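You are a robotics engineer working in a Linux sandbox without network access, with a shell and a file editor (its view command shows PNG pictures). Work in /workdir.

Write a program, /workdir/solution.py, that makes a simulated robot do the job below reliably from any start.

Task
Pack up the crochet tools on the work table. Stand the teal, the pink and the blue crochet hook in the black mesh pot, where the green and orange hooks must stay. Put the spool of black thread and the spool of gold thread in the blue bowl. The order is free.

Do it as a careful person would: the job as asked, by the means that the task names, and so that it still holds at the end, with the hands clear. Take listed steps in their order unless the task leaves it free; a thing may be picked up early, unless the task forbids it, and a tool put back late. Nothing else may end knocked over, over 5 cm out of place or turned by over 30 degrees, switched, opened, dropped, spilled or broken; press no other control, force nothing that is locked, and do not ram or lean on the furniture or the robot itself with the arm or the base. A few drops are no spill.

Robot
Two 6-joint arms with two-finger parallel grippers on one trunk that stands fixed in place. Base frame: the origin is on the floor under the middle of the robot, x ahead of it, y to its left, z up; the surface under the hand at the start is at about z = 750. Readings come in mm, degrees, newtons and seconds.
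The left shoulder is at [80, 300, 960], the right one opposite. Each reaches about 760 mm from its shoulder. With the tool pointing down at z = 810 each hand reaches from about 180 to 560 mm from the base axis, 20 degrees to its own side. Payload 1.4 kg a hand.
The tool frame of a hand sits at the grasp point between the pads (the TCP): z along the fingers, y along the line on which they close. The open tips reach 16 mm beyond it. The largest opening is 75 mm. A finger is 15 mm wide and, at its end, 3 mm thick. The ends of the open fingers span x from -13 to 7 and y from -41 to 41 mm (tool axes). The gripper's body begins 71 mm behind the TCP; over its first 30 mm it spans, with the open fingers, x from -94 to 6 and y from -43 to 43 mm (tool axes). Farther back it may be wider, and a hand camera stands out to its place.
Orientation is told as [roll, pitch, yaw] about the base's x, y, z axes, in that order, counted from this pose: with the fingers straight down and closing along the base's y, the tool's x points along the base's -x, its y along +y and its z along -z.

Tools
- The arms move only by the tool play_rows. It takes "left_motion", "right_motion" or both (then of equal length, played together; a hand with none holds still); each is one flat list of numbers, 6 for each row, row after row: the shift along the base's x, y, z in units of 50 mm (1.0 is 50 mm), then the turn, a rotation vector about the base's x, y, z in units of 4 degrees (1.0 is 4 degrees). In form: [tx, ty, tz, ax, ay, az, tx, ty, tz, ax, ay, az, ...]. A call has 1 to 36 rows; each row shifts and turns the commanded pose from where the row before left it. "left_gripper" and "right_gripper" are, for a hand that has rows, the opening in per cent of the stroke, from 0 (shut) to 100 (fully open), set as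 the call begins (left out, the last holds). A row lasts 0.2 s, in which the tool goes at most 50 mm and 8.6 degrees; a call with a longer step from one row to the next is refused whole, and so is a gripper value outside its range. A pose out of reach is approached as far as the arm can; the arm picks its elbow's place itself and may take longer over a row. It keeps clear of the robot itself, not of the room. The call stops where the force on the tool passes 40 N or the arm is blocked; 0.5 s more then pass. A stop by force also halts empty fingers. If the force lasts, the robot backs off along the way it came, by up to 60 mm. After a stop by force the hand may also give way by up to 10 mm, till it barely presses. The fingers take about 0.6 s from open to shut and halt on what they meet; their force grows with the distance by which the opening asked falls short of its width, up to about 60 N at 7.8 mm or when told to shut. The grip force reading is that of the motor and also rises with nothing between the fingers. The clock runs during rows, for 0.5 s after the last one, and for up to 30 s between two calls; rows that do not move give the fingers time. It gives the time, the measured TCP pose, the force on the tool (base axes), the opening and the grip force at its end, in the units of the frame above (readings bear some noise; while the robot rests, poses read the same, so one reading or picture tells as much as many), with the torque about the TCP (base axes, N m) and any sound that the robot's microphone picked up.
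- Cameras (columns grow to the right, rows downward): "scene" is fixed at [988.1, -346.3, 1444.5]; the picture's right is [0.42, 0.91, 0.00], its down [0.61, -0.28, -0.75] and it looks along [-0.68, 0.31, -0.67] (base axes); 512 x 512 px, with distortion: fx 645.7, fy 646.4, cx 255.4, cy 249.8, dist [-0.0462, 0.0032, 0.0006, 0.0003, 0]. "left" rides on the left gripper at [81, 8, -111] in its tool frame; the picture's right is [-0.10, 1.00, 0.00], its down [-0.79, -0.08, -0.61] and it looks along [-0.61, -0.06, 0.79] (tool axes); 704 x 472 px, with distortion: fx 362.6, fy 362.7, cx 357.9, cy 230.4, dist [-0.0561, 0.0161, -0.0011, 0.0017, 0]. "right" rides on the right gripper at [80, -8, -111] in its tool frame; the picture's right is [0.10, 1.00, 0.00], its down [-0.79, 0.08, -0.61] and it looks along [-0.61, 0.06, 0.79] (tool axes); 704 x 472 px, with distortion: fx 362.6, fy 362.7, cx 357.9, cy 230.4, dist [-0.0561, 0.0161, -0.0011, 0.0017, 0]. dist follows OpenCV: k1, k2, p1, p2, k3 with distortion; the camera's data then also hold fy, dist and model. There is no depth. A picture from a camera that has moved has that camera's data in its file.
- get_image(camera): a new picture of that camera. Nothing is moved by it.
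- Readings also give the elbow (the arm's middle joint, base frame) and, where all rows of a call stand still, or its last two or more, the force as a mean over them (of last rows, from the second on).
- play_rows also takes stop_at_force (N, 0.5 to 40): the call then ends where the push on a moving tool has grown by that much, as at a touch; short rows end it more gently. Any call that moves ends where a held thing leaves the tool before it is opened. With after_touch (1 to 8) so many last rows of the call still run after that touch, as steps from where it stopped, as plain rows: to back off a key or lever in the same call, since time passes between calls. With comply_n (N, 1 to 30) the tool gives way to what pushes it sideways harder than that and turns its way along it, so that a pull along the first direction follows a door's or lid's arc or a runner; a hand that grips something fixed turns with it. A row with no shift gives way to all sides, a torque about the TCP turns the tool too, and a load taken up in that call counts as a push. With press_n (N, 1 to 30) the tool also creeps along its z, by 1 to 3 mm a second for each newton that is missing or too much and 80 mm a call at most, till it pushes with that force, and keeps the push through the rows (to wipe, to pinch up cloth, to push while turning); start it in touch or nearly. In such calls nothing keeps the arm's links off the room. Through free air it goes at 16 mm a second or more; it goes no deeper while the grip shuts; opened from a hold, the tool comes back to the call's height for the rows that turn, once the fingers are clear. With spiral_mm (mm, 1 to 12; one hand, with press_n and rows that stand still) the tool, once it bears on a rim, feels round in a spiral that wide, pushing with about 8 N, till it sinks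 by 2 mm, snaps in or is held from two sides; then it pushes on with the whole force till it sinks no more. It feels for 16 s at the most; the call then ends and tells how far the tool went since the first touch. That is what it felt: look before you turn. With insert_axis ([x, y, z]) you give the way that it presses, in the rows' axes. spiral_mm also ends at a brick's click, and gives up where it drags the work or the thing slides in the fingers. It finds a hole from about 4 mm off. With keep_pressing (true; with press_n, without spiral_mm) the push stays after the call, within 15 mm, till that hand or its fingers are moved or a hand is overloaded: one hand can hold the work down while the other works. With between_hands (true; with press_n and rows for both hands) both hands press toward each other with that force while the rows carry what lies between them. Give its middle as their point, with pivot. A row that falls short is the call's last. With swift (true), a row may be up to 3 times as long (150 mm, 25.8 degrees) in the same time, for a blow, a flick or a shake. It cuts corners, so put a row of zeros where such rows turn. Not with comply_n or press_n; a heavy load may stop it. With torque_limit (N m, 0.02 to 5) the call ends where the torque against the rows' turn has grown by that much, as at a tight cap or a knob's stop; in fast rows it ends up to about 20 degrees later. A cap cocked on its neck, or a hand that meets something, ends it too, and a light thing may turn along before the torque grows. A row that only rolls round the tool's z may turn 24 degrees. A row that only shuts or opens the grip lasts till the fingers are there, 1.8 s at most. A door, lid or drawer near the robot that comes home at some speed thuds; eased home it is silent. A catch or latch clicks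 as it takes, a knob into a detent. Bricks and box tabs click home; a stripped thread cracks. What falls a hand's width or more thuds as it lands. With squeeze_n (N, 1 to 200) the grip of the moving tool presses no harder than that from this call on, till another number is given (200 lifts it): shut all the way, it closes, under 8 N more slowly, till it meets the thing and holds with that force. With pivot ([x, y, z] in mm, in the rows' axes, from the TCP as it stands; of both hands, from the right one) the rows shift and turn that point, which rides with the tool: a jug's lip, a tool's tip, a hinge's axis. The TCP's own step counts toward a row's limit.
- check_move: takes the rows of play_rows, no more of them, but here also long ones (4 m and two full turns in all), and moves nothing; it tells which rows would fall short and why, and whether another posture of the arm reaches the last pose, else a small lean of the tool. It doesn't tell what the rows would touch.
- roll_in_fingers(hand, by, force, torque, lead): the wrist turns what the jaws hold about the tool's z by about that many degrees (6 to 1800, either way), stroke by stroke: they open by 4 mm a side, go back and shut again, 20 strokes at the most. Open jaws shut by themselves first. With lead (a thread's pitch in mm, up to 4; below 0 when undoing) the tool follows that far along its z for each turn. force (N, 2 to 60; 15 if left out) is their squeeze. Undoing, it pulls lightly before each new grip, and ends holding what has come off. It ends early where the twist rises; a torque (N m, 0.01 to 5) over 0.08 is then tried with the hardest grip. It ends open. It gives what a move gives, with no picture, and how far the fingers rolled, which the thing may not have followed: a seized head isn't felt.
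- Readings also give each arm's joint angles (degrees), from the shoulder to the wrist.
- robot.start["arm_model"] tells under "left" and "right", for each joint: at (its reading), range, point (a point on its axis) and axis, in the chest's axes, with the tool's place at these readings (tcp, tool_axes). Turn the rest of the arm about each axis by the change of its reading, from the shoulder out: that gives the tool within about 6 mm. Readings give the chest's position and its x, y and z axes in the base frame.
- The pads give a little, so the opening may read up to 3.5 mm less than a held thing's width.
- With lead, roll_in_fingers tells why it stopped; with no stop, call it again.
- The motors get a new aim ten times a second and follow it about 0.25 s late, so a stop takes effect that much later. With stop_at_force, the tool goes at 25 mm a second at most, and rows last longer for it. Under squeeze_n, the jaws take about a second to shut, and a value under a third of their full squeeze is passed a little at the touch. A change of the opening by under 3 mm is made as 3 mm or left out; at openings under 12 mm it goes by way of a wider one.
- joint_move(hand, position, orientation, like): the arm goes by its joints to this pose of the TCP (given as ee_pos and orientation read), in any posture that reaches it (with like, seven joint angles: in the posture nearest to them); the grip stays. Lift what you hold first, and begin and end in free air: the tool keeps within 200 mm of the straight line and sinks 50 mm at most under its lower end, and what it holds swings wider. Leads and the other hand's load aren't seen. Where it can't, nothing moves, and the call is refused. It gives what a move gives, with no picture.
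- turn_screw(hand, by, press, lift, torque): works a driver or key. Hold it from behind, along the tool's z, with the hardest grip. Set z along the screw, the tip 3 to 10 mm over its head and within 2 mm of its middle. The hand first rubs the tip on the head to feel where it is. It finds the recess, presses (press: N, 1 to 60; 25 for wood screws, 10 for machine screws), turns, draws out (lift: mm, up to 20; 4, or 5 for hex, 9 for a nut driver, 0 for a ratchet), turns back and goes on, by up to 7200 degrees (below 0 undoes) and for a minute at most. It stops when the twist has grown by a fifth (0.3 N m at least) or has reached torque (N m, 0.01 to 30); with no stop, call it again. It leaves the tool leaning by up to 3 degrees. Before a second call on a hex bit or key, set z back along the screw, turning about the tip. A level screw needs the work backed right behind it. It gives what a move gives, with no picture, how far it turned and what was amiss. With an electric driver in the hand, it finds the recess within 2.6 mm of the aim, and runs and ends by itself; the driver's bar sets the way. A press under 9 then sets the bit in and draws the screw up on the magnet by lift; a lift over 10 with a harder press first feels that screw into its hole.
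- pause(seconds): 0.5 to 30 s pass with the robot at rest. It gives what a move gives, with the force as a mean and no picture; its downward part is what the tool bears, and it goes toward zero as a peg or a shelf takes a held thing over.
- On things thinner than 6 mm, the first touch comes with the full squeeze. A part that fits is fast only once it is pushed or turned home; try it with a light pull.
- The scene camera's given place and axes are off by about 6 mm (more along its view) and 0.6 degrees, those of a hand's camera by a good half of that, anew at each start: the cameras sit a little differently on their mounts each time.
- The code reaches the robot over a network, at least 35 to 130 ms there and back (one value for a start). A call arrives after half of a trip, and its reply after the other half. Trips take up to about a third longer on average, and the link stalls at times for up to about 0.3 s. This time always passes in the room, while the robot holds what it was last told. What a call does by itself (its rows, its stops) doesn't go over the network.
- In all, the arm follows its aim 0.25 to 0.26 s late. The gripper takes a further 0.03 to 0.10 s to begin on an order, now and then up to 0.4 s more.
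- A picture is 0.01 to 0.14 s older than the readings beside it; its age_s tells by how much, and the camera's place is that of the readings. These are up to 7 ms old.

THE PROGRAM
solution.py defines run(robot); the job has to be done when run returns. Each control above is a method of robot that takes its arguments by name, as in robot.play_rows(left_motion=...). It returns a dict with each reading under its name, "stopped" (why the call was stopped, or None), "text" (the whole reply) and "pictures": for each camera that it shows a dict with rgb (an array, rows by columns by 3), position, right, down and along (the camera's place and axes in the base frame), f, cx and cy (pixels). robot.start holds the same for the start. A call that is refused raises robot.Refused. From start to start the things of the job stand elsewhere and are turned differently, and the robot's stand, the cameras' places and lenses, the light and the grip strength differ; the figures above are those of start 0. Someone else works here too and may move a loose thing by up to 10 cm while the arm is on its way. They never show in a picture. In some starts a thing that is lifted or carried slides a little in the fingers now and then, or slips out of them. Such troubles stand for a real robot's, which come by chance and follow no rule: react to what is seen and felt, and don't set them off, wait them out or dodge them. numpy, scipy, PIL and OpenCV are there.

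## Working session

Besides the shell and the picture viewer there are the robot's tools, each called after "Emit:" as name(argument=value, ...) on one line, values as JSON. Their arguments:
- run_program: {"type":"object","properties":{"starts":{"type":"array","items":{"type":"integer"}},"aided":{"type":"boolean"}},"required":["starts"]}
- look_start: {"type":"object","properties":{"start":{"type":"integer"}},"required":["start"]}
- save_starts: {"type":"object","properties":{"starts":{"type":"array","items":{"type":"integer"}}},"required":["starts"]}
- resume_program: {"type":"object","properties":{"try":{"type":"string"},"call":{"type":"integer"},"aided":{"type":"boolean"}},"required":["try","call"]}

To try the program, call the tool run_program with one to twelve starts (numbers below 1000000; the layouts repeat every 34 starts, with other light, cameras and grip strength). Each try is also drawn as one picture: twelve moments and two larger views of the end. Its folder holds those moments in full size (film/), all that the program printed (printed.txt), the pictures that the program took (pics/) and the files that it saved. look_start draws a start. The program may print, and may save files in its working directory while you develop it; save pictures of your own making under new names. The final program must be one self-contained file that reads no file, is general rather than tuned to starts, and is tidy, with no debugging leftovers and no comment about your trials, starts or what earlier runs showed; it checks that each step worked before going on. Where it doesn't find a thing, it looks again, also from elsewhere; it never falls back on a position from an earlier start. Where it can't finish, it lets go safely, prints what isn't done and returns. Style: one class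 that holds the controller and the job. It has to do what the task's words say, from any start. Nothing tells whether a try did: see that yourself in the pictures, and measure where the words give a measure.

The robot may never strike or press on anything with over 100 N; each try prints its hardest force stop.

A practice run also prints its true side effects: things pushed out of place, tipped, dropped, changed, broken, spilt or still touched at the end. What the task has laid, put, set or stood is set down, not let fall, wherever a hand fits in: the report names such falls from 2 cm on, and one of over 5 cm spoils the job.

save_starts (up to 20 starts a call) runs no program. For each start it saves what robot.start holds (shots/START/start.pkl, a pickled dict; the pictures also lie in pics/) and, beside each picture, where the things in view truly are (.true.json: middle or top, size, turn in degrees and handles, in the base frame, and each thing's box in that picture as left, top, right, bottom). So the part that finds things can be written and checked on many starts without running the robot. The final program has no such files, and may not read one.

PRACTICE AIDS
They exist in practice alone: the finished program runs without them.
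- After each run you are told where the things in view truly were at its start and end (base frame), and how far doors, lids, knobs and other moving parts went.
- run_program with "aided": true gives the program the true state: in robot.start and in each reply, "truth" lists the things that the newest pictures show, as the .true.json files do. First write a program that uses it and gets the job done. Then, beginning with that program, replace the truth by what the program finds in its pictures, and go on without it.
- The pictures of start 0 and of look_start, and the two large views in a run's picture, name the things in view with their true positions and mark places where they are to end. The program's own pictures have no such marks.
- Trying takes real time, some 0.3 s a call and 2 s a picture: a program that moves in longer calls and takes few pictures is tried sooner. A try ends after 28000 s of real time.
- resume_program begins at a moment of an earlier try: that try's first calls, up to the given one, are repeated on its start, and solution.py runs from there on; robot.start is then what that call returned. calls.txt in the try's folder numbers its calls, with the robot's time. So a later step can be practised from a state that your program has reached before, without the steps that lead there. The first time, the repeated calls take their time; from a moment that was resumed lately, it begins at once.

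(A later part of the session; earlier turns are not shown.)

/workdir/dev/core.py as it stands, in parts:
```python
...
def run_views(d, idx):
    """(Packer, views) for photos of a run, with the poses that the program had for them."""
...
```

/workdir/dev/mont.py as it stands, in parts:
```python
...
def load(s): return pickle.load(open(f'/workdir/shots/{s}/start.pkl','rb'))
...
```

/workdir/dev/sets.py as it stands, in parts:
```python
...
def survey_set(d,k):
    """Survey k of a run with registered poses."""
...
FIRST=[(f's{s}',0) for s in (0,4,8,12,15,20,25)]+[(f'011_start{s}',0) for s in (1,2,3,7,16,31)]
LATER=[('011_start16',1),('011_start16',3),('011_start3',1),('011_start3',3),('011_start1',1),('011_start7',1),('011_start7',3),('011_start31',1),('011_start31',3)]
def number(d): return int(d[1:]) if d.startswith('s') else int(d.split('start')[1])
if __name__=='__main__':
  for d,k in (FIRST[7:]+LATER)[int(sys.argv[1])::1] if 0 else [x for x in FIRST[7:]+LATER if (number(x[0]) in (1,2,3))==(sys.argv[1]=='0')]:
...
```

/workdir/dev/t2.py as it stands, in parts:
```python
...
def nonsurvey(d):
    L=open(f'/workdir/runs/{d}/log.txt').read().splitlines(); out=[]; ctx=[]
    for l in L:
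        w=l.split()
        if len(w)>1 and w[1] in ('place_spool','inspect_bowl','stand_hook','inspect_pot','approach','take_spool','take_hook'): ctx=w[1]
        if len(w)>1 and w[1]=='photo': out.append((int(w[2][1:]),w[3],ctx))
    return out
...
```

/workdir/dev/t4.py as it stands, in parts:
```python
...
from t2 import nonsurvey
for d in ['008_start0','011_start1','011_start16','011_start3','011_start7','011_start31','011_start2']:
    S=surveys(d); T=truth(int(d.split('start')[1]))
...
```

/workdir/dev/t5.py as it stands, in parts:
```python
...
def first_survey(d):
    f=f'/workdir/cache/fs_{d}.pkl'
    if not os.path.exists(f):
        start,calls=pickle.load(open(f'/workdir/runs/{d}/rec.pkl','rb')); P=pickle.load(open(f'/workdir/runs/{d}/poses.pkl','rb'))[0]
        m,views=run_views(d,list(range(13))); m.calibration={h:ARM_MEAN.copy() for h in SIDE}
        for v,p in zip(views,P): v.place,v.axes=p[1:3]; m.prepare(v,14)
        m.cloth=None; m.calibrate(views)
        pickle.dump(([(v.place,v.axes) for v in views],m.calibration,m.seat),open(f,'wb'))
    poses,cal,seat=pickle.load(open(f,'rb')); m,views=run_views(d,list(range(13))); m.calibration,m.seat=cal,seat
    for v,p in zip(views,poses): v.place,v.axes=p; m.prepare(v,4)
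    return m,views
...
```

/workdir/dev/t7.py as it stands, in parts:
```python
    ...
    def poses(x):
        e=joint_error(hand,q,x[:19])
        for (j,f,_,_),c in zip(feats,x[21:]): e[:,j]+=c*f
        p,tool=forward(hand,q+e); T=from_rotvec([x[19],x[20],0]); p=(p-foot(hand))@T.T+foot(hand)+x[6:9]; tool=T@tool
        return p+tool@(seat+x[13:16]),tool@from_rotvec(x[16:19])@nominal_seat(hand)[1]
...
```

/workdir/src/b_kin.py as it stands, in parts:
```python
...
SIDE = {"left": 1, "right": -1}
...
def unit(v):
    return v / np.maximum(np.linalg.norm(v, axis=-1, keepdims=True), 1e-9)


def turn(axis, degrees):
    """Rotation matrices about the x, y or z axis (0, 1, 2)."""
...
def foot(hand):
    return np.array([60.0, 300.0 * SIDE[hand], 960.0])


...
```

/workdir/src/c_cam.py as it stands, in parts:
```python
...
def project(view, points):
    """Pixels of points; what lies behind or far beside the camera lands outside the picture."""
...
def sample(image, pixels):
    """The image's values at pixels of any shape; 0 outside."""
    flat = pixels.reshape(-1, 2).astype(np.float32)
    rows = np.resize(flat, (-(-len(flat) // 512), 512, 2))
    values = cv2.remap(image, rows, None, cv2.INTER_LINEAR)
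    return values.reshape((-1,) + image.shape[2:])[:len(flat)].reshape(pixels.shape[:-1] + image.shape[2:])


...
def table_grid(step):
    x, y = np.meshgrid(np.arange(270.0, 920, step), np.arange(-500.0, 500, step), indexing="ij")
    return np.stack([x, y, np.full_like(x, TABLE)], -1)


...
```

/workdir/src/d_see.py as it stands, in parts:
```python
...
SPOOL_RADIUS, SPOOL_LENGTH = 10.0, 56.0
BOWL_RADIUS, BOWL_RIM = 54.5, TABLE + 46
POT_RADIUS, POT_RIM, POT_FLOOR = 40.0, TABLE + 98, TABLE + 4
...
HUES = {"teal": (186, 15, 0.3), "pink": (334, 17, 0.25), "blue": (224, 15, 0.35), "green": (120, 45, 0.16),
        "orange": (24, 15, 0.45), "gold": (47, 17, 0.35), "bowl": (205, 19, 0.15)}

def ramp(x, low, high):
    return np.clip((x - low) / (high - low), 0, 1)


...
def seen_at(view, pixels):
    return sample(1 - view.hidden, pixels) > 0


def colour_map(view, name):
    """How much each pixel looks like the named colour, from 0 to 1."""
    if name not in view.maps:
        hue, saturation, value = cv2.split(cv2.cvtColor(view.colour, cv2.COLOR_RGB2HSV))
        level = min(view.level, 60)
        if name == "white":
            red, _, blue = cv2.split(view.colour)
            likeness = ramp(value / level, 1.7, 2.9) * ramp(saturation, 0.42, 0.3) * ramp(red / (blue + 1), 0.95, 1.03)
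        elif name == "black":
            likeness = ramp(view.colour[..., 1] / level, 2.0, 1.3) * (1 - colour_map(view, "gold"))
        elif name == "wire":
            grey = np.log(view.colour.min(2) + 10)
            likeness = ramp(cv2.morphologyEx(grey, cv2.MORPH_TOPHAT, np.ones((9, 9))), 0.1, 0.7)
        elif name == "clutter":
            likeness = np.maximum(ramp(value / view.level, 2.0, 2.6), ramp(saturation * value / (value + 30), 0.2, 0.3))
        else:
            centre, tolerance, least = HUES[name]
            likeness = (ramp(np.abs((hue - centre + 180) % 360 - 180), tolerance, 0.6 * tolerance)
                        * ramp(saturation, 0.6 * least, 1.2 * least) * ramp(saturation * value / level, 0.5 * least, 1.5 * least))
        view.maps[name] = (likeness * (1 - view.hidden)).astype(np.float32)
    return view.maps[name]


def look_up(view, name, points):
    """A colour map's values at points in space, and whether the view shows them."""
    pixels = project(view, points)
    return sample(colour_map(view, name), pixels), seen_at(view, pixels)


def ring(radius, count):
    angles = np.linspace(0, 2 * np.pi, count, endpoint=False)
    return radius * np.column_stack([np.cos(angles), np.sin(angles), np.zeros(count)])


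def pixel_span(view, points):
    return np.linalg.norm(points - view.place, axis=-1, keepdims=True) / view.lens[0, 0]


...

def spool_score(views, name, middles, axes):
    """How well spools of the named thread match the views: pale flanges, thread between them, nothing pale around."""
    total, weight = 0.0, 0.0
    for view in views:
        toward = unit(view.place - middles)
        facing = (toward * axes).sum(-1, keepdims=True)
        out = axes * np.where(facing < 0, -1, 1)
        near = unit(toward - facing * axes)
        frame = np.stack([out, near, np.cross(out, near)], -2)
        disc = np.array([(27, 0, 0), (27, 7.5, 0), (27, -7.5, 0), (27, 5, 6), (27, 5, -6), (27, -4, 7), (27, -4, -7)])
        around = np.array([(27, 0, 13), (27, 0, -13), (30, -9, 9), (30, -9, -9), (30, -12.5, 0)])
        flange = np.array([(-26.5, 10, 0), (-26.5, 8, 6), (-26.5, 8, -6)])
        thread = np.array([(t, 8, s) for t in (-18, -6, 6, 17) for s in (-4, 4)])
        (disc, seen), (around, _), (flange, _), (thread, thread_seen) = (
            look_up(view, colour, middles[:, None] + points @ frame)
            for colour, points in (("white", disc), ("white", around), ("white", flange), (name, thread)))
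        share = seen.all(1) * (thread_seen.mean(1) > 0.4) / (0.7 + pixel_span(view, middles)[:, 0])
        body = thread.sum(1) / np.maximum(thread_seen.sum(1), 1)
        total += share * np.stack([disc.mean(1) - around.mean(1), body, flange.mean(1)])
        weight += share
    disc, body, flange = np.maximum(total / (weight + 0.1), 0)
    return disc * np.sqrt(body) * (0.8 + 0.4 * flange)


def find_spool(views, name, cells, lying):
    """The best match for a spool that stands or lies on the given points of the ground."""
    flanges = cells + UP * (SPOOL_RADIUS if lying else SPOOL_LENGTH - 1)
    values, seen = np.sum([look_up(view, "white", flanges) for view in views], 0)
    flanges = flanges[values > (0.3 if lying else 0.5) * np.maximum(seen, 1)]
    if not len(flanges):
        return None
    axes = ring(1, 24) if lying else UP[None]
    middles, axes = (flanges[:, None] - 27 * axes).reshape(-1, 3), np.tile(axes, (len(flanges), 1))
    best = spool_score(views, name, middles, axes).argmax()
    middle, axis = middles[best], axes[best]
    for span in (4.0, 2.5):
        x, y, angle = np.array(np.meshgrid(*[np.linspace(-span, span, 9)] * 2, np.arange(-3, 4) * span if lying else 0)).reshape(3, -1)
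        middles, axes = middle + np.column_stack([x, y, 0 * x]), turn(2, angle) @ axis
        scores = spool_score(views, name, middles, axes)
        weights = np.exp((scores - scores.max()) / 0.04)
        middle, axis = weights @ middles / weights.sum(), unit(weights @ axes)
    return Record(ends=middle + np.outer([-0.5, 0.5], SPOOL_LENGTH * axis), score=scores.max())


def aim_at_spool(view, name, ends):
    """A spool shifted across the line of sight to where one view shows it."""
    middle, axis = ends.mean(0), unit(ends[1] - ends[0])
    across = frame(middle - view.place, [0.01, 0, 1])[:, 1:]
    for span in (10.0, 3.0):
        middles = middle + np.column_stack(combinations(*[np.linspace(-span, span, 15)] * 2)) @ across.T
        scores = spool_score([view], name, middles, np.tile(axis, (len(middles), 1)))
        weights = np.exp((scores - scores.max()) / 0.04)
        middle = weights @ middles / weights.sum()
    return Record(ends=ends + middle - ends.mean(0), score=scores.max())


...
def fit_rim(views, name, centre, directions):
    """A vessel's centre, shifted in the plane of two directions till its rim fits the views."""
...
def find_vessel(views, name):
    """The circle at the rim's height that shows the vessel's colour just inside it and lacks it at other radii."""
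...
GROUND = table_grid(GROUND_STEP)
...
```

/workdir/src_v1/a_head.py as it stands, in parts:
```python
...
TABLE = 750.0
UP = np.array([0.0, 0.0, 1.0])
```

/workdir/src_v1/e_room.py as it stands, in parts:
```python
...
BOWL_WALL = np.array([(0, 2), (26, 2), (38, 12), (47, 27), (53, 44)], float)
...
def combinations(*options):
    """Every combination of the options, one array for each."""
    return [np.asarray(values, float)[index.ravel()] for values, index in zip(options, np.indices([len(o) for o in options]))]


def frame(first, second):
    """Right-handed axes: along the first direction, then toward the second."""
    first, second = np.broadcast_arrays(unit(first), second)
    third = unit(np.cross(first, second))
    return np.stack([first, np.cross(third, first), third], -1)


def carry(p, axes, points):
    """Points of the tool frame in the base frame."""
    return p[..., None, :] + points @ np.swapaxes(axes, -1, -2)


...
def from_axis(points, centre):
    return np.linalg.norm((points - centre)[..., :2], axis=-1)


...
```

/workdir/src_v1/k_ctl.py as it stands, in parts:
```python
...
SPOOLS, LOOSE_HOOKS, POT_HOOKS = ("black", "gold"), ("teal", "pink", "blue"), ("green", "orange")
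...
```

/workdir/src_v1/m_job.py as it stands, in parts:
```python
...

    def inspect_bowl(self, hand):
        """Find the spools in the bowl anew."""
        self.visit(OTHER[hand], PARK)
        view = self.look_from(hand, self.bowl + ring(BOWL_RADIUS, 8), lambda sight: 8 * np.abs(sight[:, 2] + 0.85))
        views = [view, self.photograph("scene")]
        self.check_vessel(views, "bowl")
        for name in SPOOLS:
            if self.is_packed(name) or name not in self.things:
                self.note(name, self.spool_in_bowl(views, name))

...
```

View /workdir/dev/o.png

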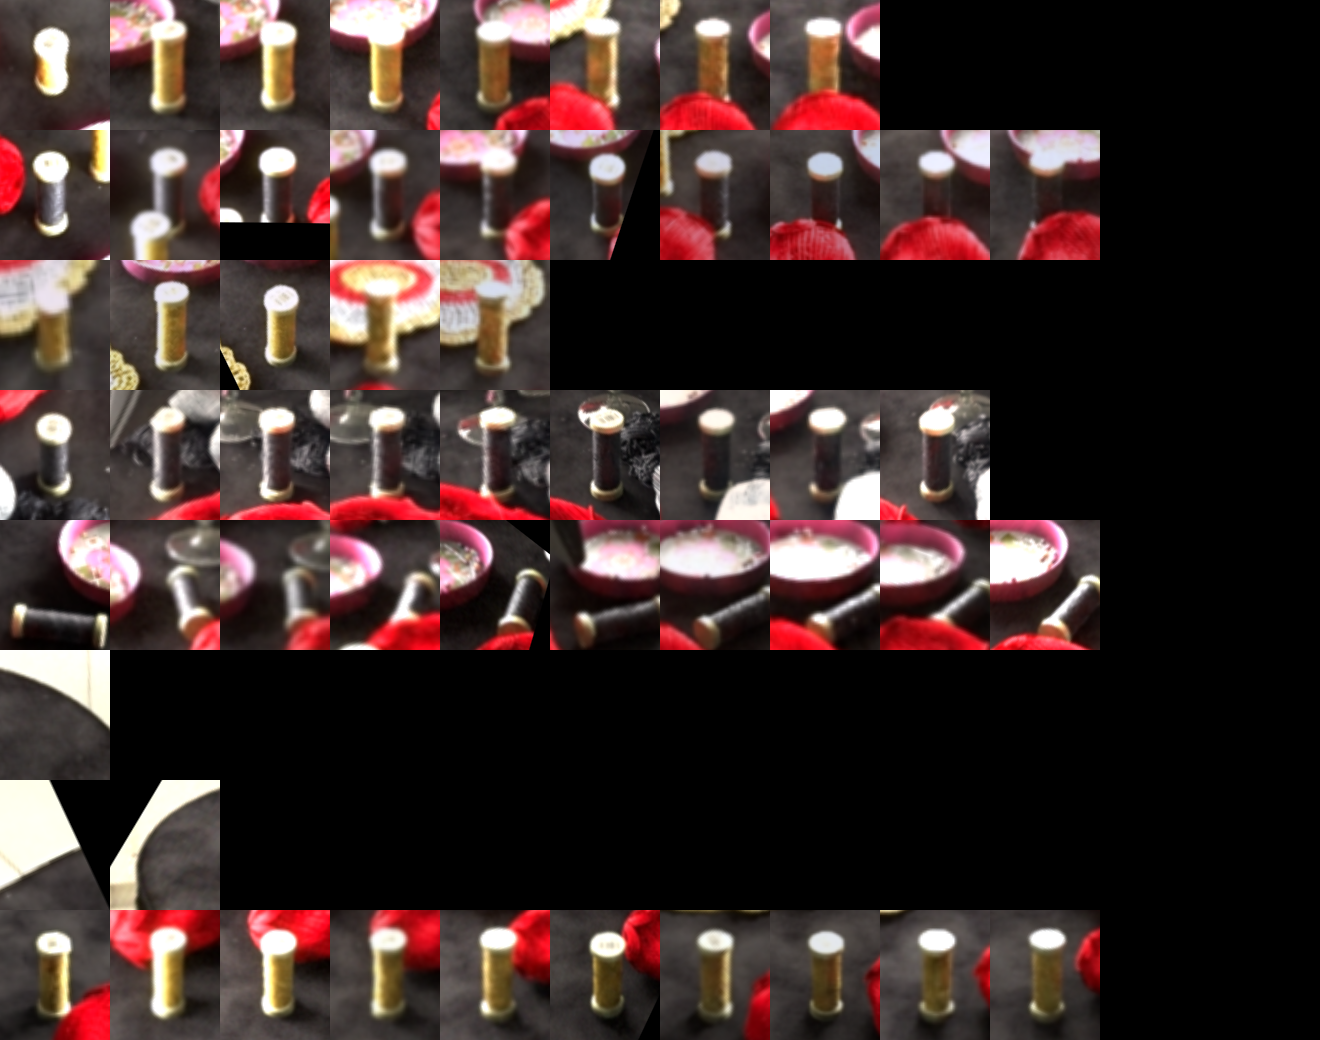

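```bash
cd /workdir && python - <<'EOF'
def sub(p,a,b,n=1):
    s=open('src/'+p).read(); assert s.count(a)==n,(p,a,s.count(a)); open('src/'+p,'w').write(s.replace(a,b))
sub('d_see.py','ramp(value / level, 1.7, 2.9) * ramp(saturation, 0.42, 0.3) * ramp(red / (blue + 1), 0.95, 1.03)','ramp(value / level, 1.6, 2.6) * ramp(saturation, 0.45, 0.33) * ramp(red / (blue + 1), 0.8, 0.92)')
sub('d_see.py','''ramp(view.colour[..., 1] / level, 2.0, 1.3) * (1 - colour_map(view, "gold"))''','''ramp(view.colour[..., 1] / level, 2.0, 1.3) * (1 - colour_map(view, "gold")) * (1 - colour_map(view, "bowl"))''')
s=open('src/d_see.py').read(); a=s.index('def spool_score('); b=s.index('def find_spool(')
s=s[:a]+'''def spool_score(views, name, middles, axes):
    """How well spools of the named thread match the views: two pale flanges that stand out, and thread between them."""
    patches = [("white", [(27, 0, 0), (27, 7.5, 0), (27, -7.5, 0), (27, 5, 6), (27, 5, -6), (27, -4, 7), (27, -4, -7)]),
               ("white", [(27, 0, 13.5), (27, 0, -13.5), (30, -9, 9), (30, -9, -9), (30, -12.5, 0)]),
               ("white", [(-26.5, 10, 0), (-26.5, 8, 6), (-26.5, 8, -6)]),
               ("white", [(-32, 12, 0), (-27, 3, 14), (-27, 3, -14)]),
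               (name, [(t, 8, s) for t in (-17, -6, 6, 17) for s in (-4, 4)]),
               ("gold", [(t, 0, s) for t in (-12, 8) for s in (-14, 14)])]
    total, weight = 0.0, 0.0
    for view in views:
        toward = unit(view.place - middles)
        local = frame(axes * np.where((toward * axes).sum(-1, keepdims=True) < 0, -1, 1), toward)
        values, seen = zip(*(look_up(view, colour, carry(middles, local, np.array(points))) for colour, points in patches))
        share = seen[0].all(1) * (seen[4].mean(1) > 0.4) / (0.7 + pixel_span(view, middles)[:, 0])
        total += share * np.array([v.sum(1) / np.maximum(s.sum(1), 1) for v, s in zip(values, seen)])
        weight += share
    disc, around, flange, beyond, thread, beside = total / (weight + 1e-6)
    return (np.maximum(disc - 0.75 * around, 0) * ramp(thread - 0.7 * beside, 0.05, 0.7)
            * (0.55 + 0.45 * ramp(flange - beyond, -0.1, 0.4)) * weight / (weight + 0.07 * len(views)))


'''+s[b:]
open('src/d_see.py','w').write(s)
EOF
cd dev && cat > t11.py <<'EOF'
from sets import *
def cands(m,views,name,table=True):
    cells=GROUND[(from_axis(GROUND,m.bowl)>BOWL_RADIUS)&(np.minimum(*[from_axis(GROUND,foot(h)) for h in SIDE])<810)]
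    cb=GROUND[from_axis(GROUND,m.bowl)<BOWL_RADIUS-12]; cb=cb+UP*(2.5+np.interp(from_axis(cb,m.bowl),*BOWL_WALL.T))[:,None]
    o=dict(bs=find_spool(views,name,cb[from_axis(cb,m.bowl)<28],False),bl=find_spool(views,name,cb,True))
    if table: o.update(stand=find_spool(views,name,cells,False),lie=find_spool(views,name,cells[::2],True))
    return o
def show(m,C): return ' '.join(f"{k} {c.score:.2f}@{(c.ends.mean(0)-(m.bowl if k[0]=='b' else 0))[:2].round().astype(int).tolist()}".replace(', ',',') for k,c in C.items() if c and c.score>0.04)
if __name__=='__main__':
  for d,k in (FIRST if sys.argv[1]=='0' else LATER):
    m,views=survey_set(d,k); m.bowl=find_vessel(views,'bowl').centre
    print(d,k,' | '.join(n+' '+show(m,cands(m,views,n)) for n in SPOOLS),flush=True)
  if sys.argv[1]=='1':
   for d in ['011_start1','011_start16','011_start3','011_start7','011_start31','011_start2']:
    L=[x for x in nonsurvey(d) if x[2]=='inspect_bowl' and x[1]!='scene']; P=pickle.load(open(f'/workdir/runs/{d}/poses.pkl','rb'))[0]
    m0,v0=survey_set(d,0); bowl=find_vessel(v0,'bowl').centre
    for i,c,_ in L[:3]:
        if P[i+1][0]!='scene': continue
        m,views=run_views(d,[i,i+1]); m.bowl=bowl
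        for v in views: v.place=v.place+bowl-fit_rim([v],'bowl',bowl,frame(bowl-v.place,[0.01,0,1])[:,1:]).centre
        print(d,'#',i,' | '.join(n+' '+show(m,cands(m,views,n,False)) for n in SPOOLS),flush=True)
EOF
(python t11.py 0 >a.txt & python t11.py 1 > b.txt; wait); cat a.txt b.txt
```

```text
s0 0 black bl 0.18@[-28,-64] stand 0.71@[670,-77] lie 0.35@[756,-56] | gold stand 0.73@[507,37] lie 0.29@[878,294]
s4 0 black bl 0.12@[-31,-53] stand 0.55@[718,4] lie 0.32@[815,-3] | gold stand 0.76@[538,97] lie 0.18@[675,187]
s8 0 black bl 0.10@[-34,-53] stand 0.76@[757,-24] lie 0.33@[813,-3] | gold stand 0.77@[636,115] lie 0.11@[719,231]
s12 0 black bl 0.10@[-34,-53] stand 0.63@[787,-29] lie 0.28@[776,-48] | gold stand 0.32@[737,90] lie 0.22@[736,184]
s15 0 black bl 0.17@[-36,-46] stand 0.63@[718,-74] lie 0.33@[812,-51] | gold stand 0.66@[697,53] lie 0.17@[794,164]
s20 0 black bl 0.11@[-2,-65] stand 0.64@[723,174] lie 0.25@[863,146] | gold stand 0.50@[748,126] lie 0.20@[727,230]
s25 0 black bl 0.13@[-35,-50] stand 0.68@[743,-30] lie 0.34@[808,-8] | gold stand 0.64@[687,128] lie 0.18@[687,180]
011_start1 0 black bl 0.12@[-33,-60] stand 0.54@[720,45] lie 0.34@[812,54] | gold stand 0.49@[711,189] lie 0.26@[676,242]
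011_start2 0 black bl 0.15@[-34,-52] stand 0.60@[710,93] lie 0.29@[808,-4] | gold stand 0.77@[500,16] lie 0.28@[679,183]
011_start3 0 black bl 0.10@[-31,-53] stand 0.55@[664,7] lie 0.33@[768,-55] | gold stand 0.56@[646,62] lie 0.25@[631,133]
011_start7 0 black bl 0.10@[-31,-54] stand 0.45@[764,-36] lie 0.23@[866,158] | gold stand 0.73@[682,19] lie 0.21@[731,128]
011_start16 0 black bl 0.21@[-49,-39] stand 0.82@[600,41] lie 0.34@[759,-50] | gold stand 0.83@[479,180] lie 0.21@[722,147]
011_start31 0 black stand 0.53@[775,30] lie 0.26@[495,180] | gold stand 0.28@[773,133] lie 0.16@[733,241]
011_start16 1 black bl 0.12@[-28,-58] stand 0.21@[761,-110] lie 0.36@[770,-75] | gold stand 0.82@[480,180] lie 0.19@[748,200]
011_start16 3 black bs 0.50@[6,-13] bl 0.16@[-23,-68] stand 0.21@[699,11] lie 0.37@[760,-50] | gold bs 0.54@[-18,8] bl 0.05@[-20,-10] stand 0.10@[699,185] lie 0.21@[724,145]
011_start3 1 black bs 0.61@[9,4] bl 0.11@[-19,-66] stand 0.20@[707,12] lie 0.32@[765,-56] | gold bs 0.53@[-16,-12] stand 0.10@[705,193] lie 0.24@[630,132]
011_start3 3 black bs 0.44@[9,4] bl 0.08@[-36,-49] stand 0.16@[712,-10] lie 0.27@[773,200] | gold bs 0.36@[-15,-12] stand 0.07@[668,112] lie 0.11@[886,299]
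011_start1 1 black bs 0.49@[6,-18] bl 0.11@[-6,61] stand 0.19@[748,100] lie 0.30@[813,54] | gold bs 0.51@[-17,7] stand 0.12@[673,246] lie 0.28@[678,239]
011_start7 1 black stand 0.24@[797,2] lie 0.35@[817,-24] | gold stand 0.74@[682,19] lie 0.23@[731,129]
011_start7 3 black bs 0.14@[12,-13] bl 0.10@[64,2] stand 0.24@[797,0] lie 0.39@[812,-22] | gold bs 0.55@[12,-10] stand 0.08@[720,158] lie 0.25@[730,129]
011_start31 1 black bl 0.20@[1,-3] stand 0.17@[798,115] lie 0.25@[875,295] | gold bs 0.46@[-21,8] bl 0.09@[-16,-1] stand 0.07@[700,322] lie 0.16@[789,227]
011_start31 3 black bl 0.18@[1,-3] stand 0.18@[795,122] lie 0.25@[875,295] | gold bs 0.41@[-20,7] bl 0.13@[-16,-4] stand 0.06@[700,322] lie 0.15@[789,227]
011_start1 # 16 black bs 0.61@[6,-19] bl 0.28@[35,-53] | gold 
011_start1 # 21 black bs 0.55@[5,-18] bl 0.28@[35,-53] | gold bs 0.56@[-15,8] bl 0.05@[-18,1]
011_start1 # 70 black bs 0.57@[5,-19] bl 0.45@[39,24] | gold bs 0.53@[-16,7] bl 0.12@[-16,1]
011_start16 # 31 black bs 0.71@[6,-11] bl 0.33@[-62,-18] | gold 
011_start16 # 49 black bs 0.58@[6,-12] bl 0.40@[-63,-7] | gold bs 0.65@[-18,8] bl 0.10@[-9,24]
011_start16 # 207 black bs 0.62@[7,-12] bl 0.21@[44,-43] | gold bs 0.82@[-18,8] bl 0.08@[-27,-7]
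011_start3 # 16 black bs 0.57@[9,4] bl 0.25@[59,24] | gold 
011_start3 # 21 black bs 0.40@[9,5] bl 0.45@[-66,-16] | gold bs 0.56@[-17,-12] bl 0.24@[-36,-5]
011_start7 # 44 black bs 0.13@[10,-10] bl 0.21@[49,-36] | gold bs 0.82@[13,-9] bl 0.05@[-7,-7]
011_start31 # 16 black bl 0.74@[2,-3] | gold 
011_start31 # 21 black bs 0.09@[-3,9] bl 0.48@[2,-2] | gold bs 0.57@[-18,8] bl 0.17@[-14,0]
011_start2 # 16 black bs 0.55@[10,-10] bl 0.29@[-60,-7] | gold 
011_start2 # 21 black bs 0.62@[9,-11] bl 0.26@[51,-35] | gold bs 0.53@[-20,6] bl 0.13@[-17,10]
```

```bash
cd /workdir && python - <<'EOF'
def sub(p,a,b,n=1):
    s=open('src/'+p).read(); assert s.count(a)==n,(p,a,s.count(a)); open('src/'+p,'w').write(s.replace(a,b))
sub('d_see.py','''    return (np.maximum(disc - 0.75 * around, 0) * ramp(thread - 0.7 * beside, 0.05, 0.7)
            * (0.55 + 0.45 * ramp(flange - beyond, -0.1, 0.4)) * weight / (weight + 0.07 * len(views)))
''','''    if DBG: print(np.round([disc, around, flange, beyond, thread, beside,weight],2)[:,0].tolist())
    hidden_foot = 0.55 * np.abs(axes[:, 2])
    return (np.maximum(disc - 0.75 * around, 0) * ramp(thread - 0.7 * beside, 0.05, 0.7)
            * (hidden_foot + (1 - hidden_foot) * ramp(flange - beyond, 0.05, 0.5)) * weight / (weight + 0.07 * len(views)))
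''')
sub('d_see.py','def spool_score(','DBG=0\ndef spool_score(')
EOF
cd dev && cat > t13.py <<'EOF'
from t11 import *
import core
for d,k,name,key in [('s12',0,'gold','stand'),('011_start31',0,'gold','stand'),('011_start1',0,'gold','stand'),('011_start7',0,'black','stand'),('011_start7',1,'black','lie'),('011_start31',1,'black','bl'),('s0',0,'black','lie'),('011_start16',3,'black','lie'),('s0',0,'gold','lie'),('011_start1',1,'gold','lie')]:
    m,views=survey_set(d,k); m.bowl=find_vessel(views,'bowl').centre; core.DBG=0; c=cands(m,views,name)[key]; core.DBG=1
    print(d,name,key,f'{c.score:.2f}',c.ends.round().tolist(),end=' '); spool_score(views,name,c.ends.mean(0)[None],unit(c.ends[1:]-c.ends[:1]))
    if key=='stand' and name=='gold':
        o=[]
        for v in views:
            p=c.ends.mean(0)+8*unit((v.place-c.ends[0])*[1,1,0]); u=project(v,p[None])
            if seen_at(v,u)[0]: hsv=cv2.cvtColor(sample(v.colour,u)[None],cv2.COLOR_RGB2HSV)[0,0]; o.append(f'{hsv[0]:.0f}/{hsv[1]:.2f}/{hsv[2]/v.level:.1f}')
        print('    ',*o)
EOF
python t13.py
```

```text
s12 gold stand 0.27 [[738.0, 90.0, 750.0], [738.0, 90.0, 806.0]] [1.0, 0.2, 0.18, 0.01, 0.41, 0.0, 3.96]
     37/0.64/4.5 41/0.72/3.1 40/0.69/2.4 39/0.72/2.0 27/0.77/2.4 34/0.75/1.6 14/0.84/2.7 15/0.87/2.3 24/0.79/2.2
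011_start31 gold stand 0.25 [[773.0, 133.0, 750.0], [773.0, 133.0, 806.0]] [1.0, 0.49, 0.3, 0.0, 0.44, 0.0, 3.87]
     54/0.24/6.1 39/0.63/3.2 39/0.66/3.3 38/0.70/3.2 29/0.73/2.3 30/0.67/2.8 26/0.75/2.4 28/0.72/3.0
011_start1 gold stand 0.45 [[712.0, 189.0, 750.0], [712.0, 189.0, 806.0]] [0.99, 0.38, 0.36, 0.0, 0.79, 0.11, 2.31]
     38/0.76/2.1 42/0.70/2.5 40/0.74/2.4 31/0.78/2.1 37/0.71/2.4 30/0.71/2.3
011_start7 black stand 0.38 [[763.0, -36.0, 750.0], [763.0, -36.0, 806.0]] [1.0, 0.26, 0.04, 0.03, 0.89, 0.0, 5.39]
011_start7 black lie 0.30 [[840.0, -10.0, 760.0], [790.0, -37.0, 760.0]] [0.47, 0.09, 0.96, 0.55, 0.76, 0.0, 4.47]
011_start31 black bl 0.10 [[541.0, -115.0, 767.0], [556.0, -61.0, 767.0]] [0.46, 0.13, 0.59, 0.11, 0.3, 0.0, 2.62]
s0 black lie 0.34 [[749.0, -82.0, 760.0], [768.0, -29.0, 760.0]] [0.82, 0.55, 0.79, 0.25, 0.84, 0.0, 3.84]
011_start16 black lie 0.37 [[750.0, -76.0, 760.0], [768.0, -23.0, 760.0]] [0.86, 0.56, 0.93, 0.34, 0.84, 0.0, 3.88]
s0 gold lie 0.12 [[642.0, 111.0, 760.0], [696.0, 124.0, 760.0]] [0.47, 0.23, 0.79, 0.36, 0.41, 0.02, 3.56]
011_start1 gold lie 0.12 [[759.0, 228.0, 760.0], [790.0, 274.0, 760.0]] [0.64, 0.26, 0.82, 0.33, 0.32, 0.03, 1.68]
```

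```bash
cd /workdir && python - <<'EOF'
def sub(p,a,b,n=1):
    s=open('src/'+p).read(); assert s.count(a)==n,(p,a,s.count(a)); open('src/'+p,'w').write(s.replace(a,b))
sub('d_see.py','DBG=0\n','')
sub('d_see.py','''    if DBG: print(np.round([disc, around, flange, beyond, thread, beside,weight],2)[:,0].tolist())\n''','')
sub('d_see.py','"gold": (47, 17, 0.35)','"gold": (40, 24, 0.38)')
s=open('src/d_see.py').read(); a=s.index('def find_spool('); b=s.index('def aim_at_spool(')
s=s[:a]+'''def find_spool(views, name, floor, inside, lying, earlier=()):
    """The best match for a spool that stands or lies at a height, its middle accepted by inside().

    What already matched in the earlier views belongs to the clutter and is discounted.
    """
    def score(middles, axes):
        scores = spool_score(views, name, middles, axes)
        return scores - spool_score(earlier, name, middles, axes) if earlier else scores

    flanges = table_grid(3.0 if lying else 2.5) + UP * (floor - TABLE + (SPOOL_RADIUS if lying else SPOOL_LENGTH - 1))
    values, seen = np.sum([look_up(view, "white", flanges) for view in views], 0)
    flanges = flanges[values > (0.25 if lying else 0.5) * np.maximum(seen, 1)]
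    if earlier:
        values, seen = np.sum([look_up(view, "white", flanges) for view in earlier], 0)
        flanges = flanges[values < 0.5 * np.maximum(seen, 1)]
    axes = ring(1, 24) if lying else UP[None]
    middles, axes = (flanges[:, None] - 27 * axes).reshape(-1, 3), np.tile(axes, (len(flanges), 1))
    middles, axes = middles[inside(middles)], axes[inside(middles)]
    if not len(middles):
        return None
    best = score(middles, axes).argmax()
    middle, axis = middles[best], axes[best]
    for span in (4.0, 2.5):
        x, y, angle = combinations(*[np.linspace(-span, span, 9)] * 2, np.arange(-3, 4) * span if lying else [0])
        middles, axes = middle + np.column_stack([x, y, 0 * x]), turn(2, angle) @ axis
        scores = score(middles, axes)
        weights = np.exp((scores - scores.max()) / 0.04)
        middle, axis = weights @ middles / weights.sum(), unit(weights @ axes)
    return Record(ends=middle + np.outer([-0.5, 0.5], SPOOL_LENGTH * axis), score=scores.max())


'''+s[b:]
open('src/d_see.py','w').write(s)
sub('d_see.py','BOWL_RADIUS, BOWL_RIM = 54.5, TABLE + 46','BOWL_RADIUS, BOWL_RIM, BOWL_FLOOR = 54.5, TABLE + 46, TABLE + 4')
EOF
cd dev && python - <<'EOF'
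s=open('t11.py').read(); a=s.index('def cands'); b=s.index('def show')
s=s[:a]+'''def cands(m,views,name,table=True,earlier=()):
    out=lambda p:(from_axis(p,m.bowl)>BOWL_RADIUS-10)&(np.minimum(*[from_axis(p,foot(h)) for h in SIDE])<830)
    steep=[v for v in views if unit(v.place-m.bowl)[2]>0.6]
    o=dict(bs=find_spool(steep,name,BOWL_FLOOR,lambda p:from_axis(p,m.bowl)<30,False),bl=find_spool(steep,name,BOWL_FLOOR+2,lambda p:from_axis(p,m.bowl)<28,True))
    if table:
        o.update(stand=find_spool(views,name,TABLE,out,False))
        if earlier: o.update(lie=find_spool(views,name,TABLE,out,True,earlier))
    return o
'''+s[b:]
s=s.replace("show(m,cands(m,views,n)) for","show(m,cands(m,views,n,True,k and survey_set(d,0)[1])) for")
open('t11.py','w').write(s)
EOF
(time python t11.py 0 >a.txt & python t11.py 1 > b.txt; wait); cat a.txt b.txt
```

```text
s0 0 black stand 0.63@[670,-77] | gold stand 0.72@[508,37]
s4 0 black stand 0.46@[718,4] | gold stand 0.71@[538,97]
s8 0 black stand 0.74@[758,-24] | gold stand 0.77@[637,116]
s12 0 black stand 0.57@[787,-29] | gold stand 0.51@[739,89]
s15 0 black stand 0.57@[719,-74] | gold stand 0.71@[698,53]
s20 0 black stand 0.58@[723,174] | gold stand 0.54@[748,126]
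s25 0 black stand 0.63@[744,-29] | gold stand 0.60@[687,128]
011_start1 0 black stand 0.46@[720,45] | gold stand 0.47@[712,189]
011_start2 0 black stand 0.55@[710,93] | gold stand 0.76@[500,16]
011_start3 0 black stand 0.47@[664,8] | gold stand 0.51@[647,62]
011_start7 0 black stand 0.38@[763,-36] | gold stand 0.65@[682,19]
011_start16 0 black stand 0.81@[600,42] | gold stand 0.83@[479,180]
011_start31 0 black stand 0.44@[776,30] | gold stand 0.42@[772,132]
011_start16 1 black stand 0.19@[762,-110] lie 0.16@[352,15] | gold stand 0.82@[480,180] lie 0.08@[749,214]
011_start16 3 black bs 0.44@[6,-13] stand 0.17@[696,12] lie 0.13@[785,-86] | gold bs 0.45@[-18,8] stand 0.08@[699,185] lie 0.11@[708,194]
011_start3 1 black bs 0.53@[8,4] stand 0.17@[705,12] lie 0.10@[749,-132] | gold bs 0.46@[-16,-11] stand 0.08@[705,193] lie 0.11@[627,135]
011_start3 3 black bs 0.41@[9,4] stand 0.14@[712,-10] lie 0.13@[838,-69] | gold bs 0.36@[-15,-11] stand 0.05@[670,110]
011_start1 1 black bs 0.41@[6,-18] stand 0.17@[748,100] lie 0.08@[803,-22] | gold bs 0.43@[-17,7] stand 0.09@[675,246] lie 0.06@[677,243]
011_start7 1 black stand 0.21@[795,-2] lie 0.29@[817,-24] | gold stand 0.67@[683,19] lie 0.08@[743,230]
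011_start7 3 black bs 0.16@[12,-13] stand 0.20@[795,0] lie 0.36@[810,-23] | gold bs 0.48@[12,-10] stand 0.06@[785,180] lie 0.07@[729,128]
011_start31 1 black bs 0.05@[-12,7] bl 0.30@[0,-3] stand 0.15@[800,117] lie 0.07@[836,-13] | gold bs 0.41@[-21,7] stand 0.05@[700,322] lie 0.06@[791,227]
011_start31 3 black bs 0.05@[-12,8] bl 0.15@[1,-2] stand 0.15@[800,117] lie 0.08@[836,-14] | gold bs 0.37@[-20,8] bl 0.04@[-14,-6] stand 0.05@[705,256] lie 0.04@[794,230]
011_start1 # 16 black bs 0.53@[7,-19] | gold 
011_start1 # 21 black bs 0.48@[5,-18] bl 0.13@[11,-21] | gold bs 0.44@[-15,8]
011_start1 # 70 black bs 0.49@[5,-18] bl 0.29@[26,5] | gold bs 0.42@[-16,7] bl 0.07@[-13,4]
011_start16 # 31 black bs 0.74@[7,-12] | gold 
011_start16 # 49 black bs 0.55@[6,-12] bl 0.14@[13,-14] | gold bs 0.54@[-17,8]
011_start16 # 207 black bs 0.58@[6,-12] bl 0.17@[15,-17] | gold bs 0.72@[-17,8]
011_start3 # 16 black bs 0.49@[9,4] | gold 
011_start3 # 21 black bs 0.42@[9,5] bl 0.14@[23,3] | gold bs 0.48@[-16,-12] bl 0.06@[-28,-2]
011_start7 # 44 black bs 0.14@[11,-10] | gold bs 0.71@[13,-9]
011_start31 # 16 black bl 0.77@[1,-2] | gold 
011_start31 # 21 black bs 0.08@[-3,9] bl 0.49@[2,-2] | gold bs 0.46@[-18,8] bl 0.11@[-14,1]
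011_start2 # 16 black bs 0.48@[10,-11] | gold 
011_start2 # 21 black bs 0.61@[9,-11] bl 0.16@[13,-13] | gold bs 0.49@[-20,6] bl 0.05@[-24,10]
real	0m36.880s
user	0m36.072s
sys	0m0.426s
```

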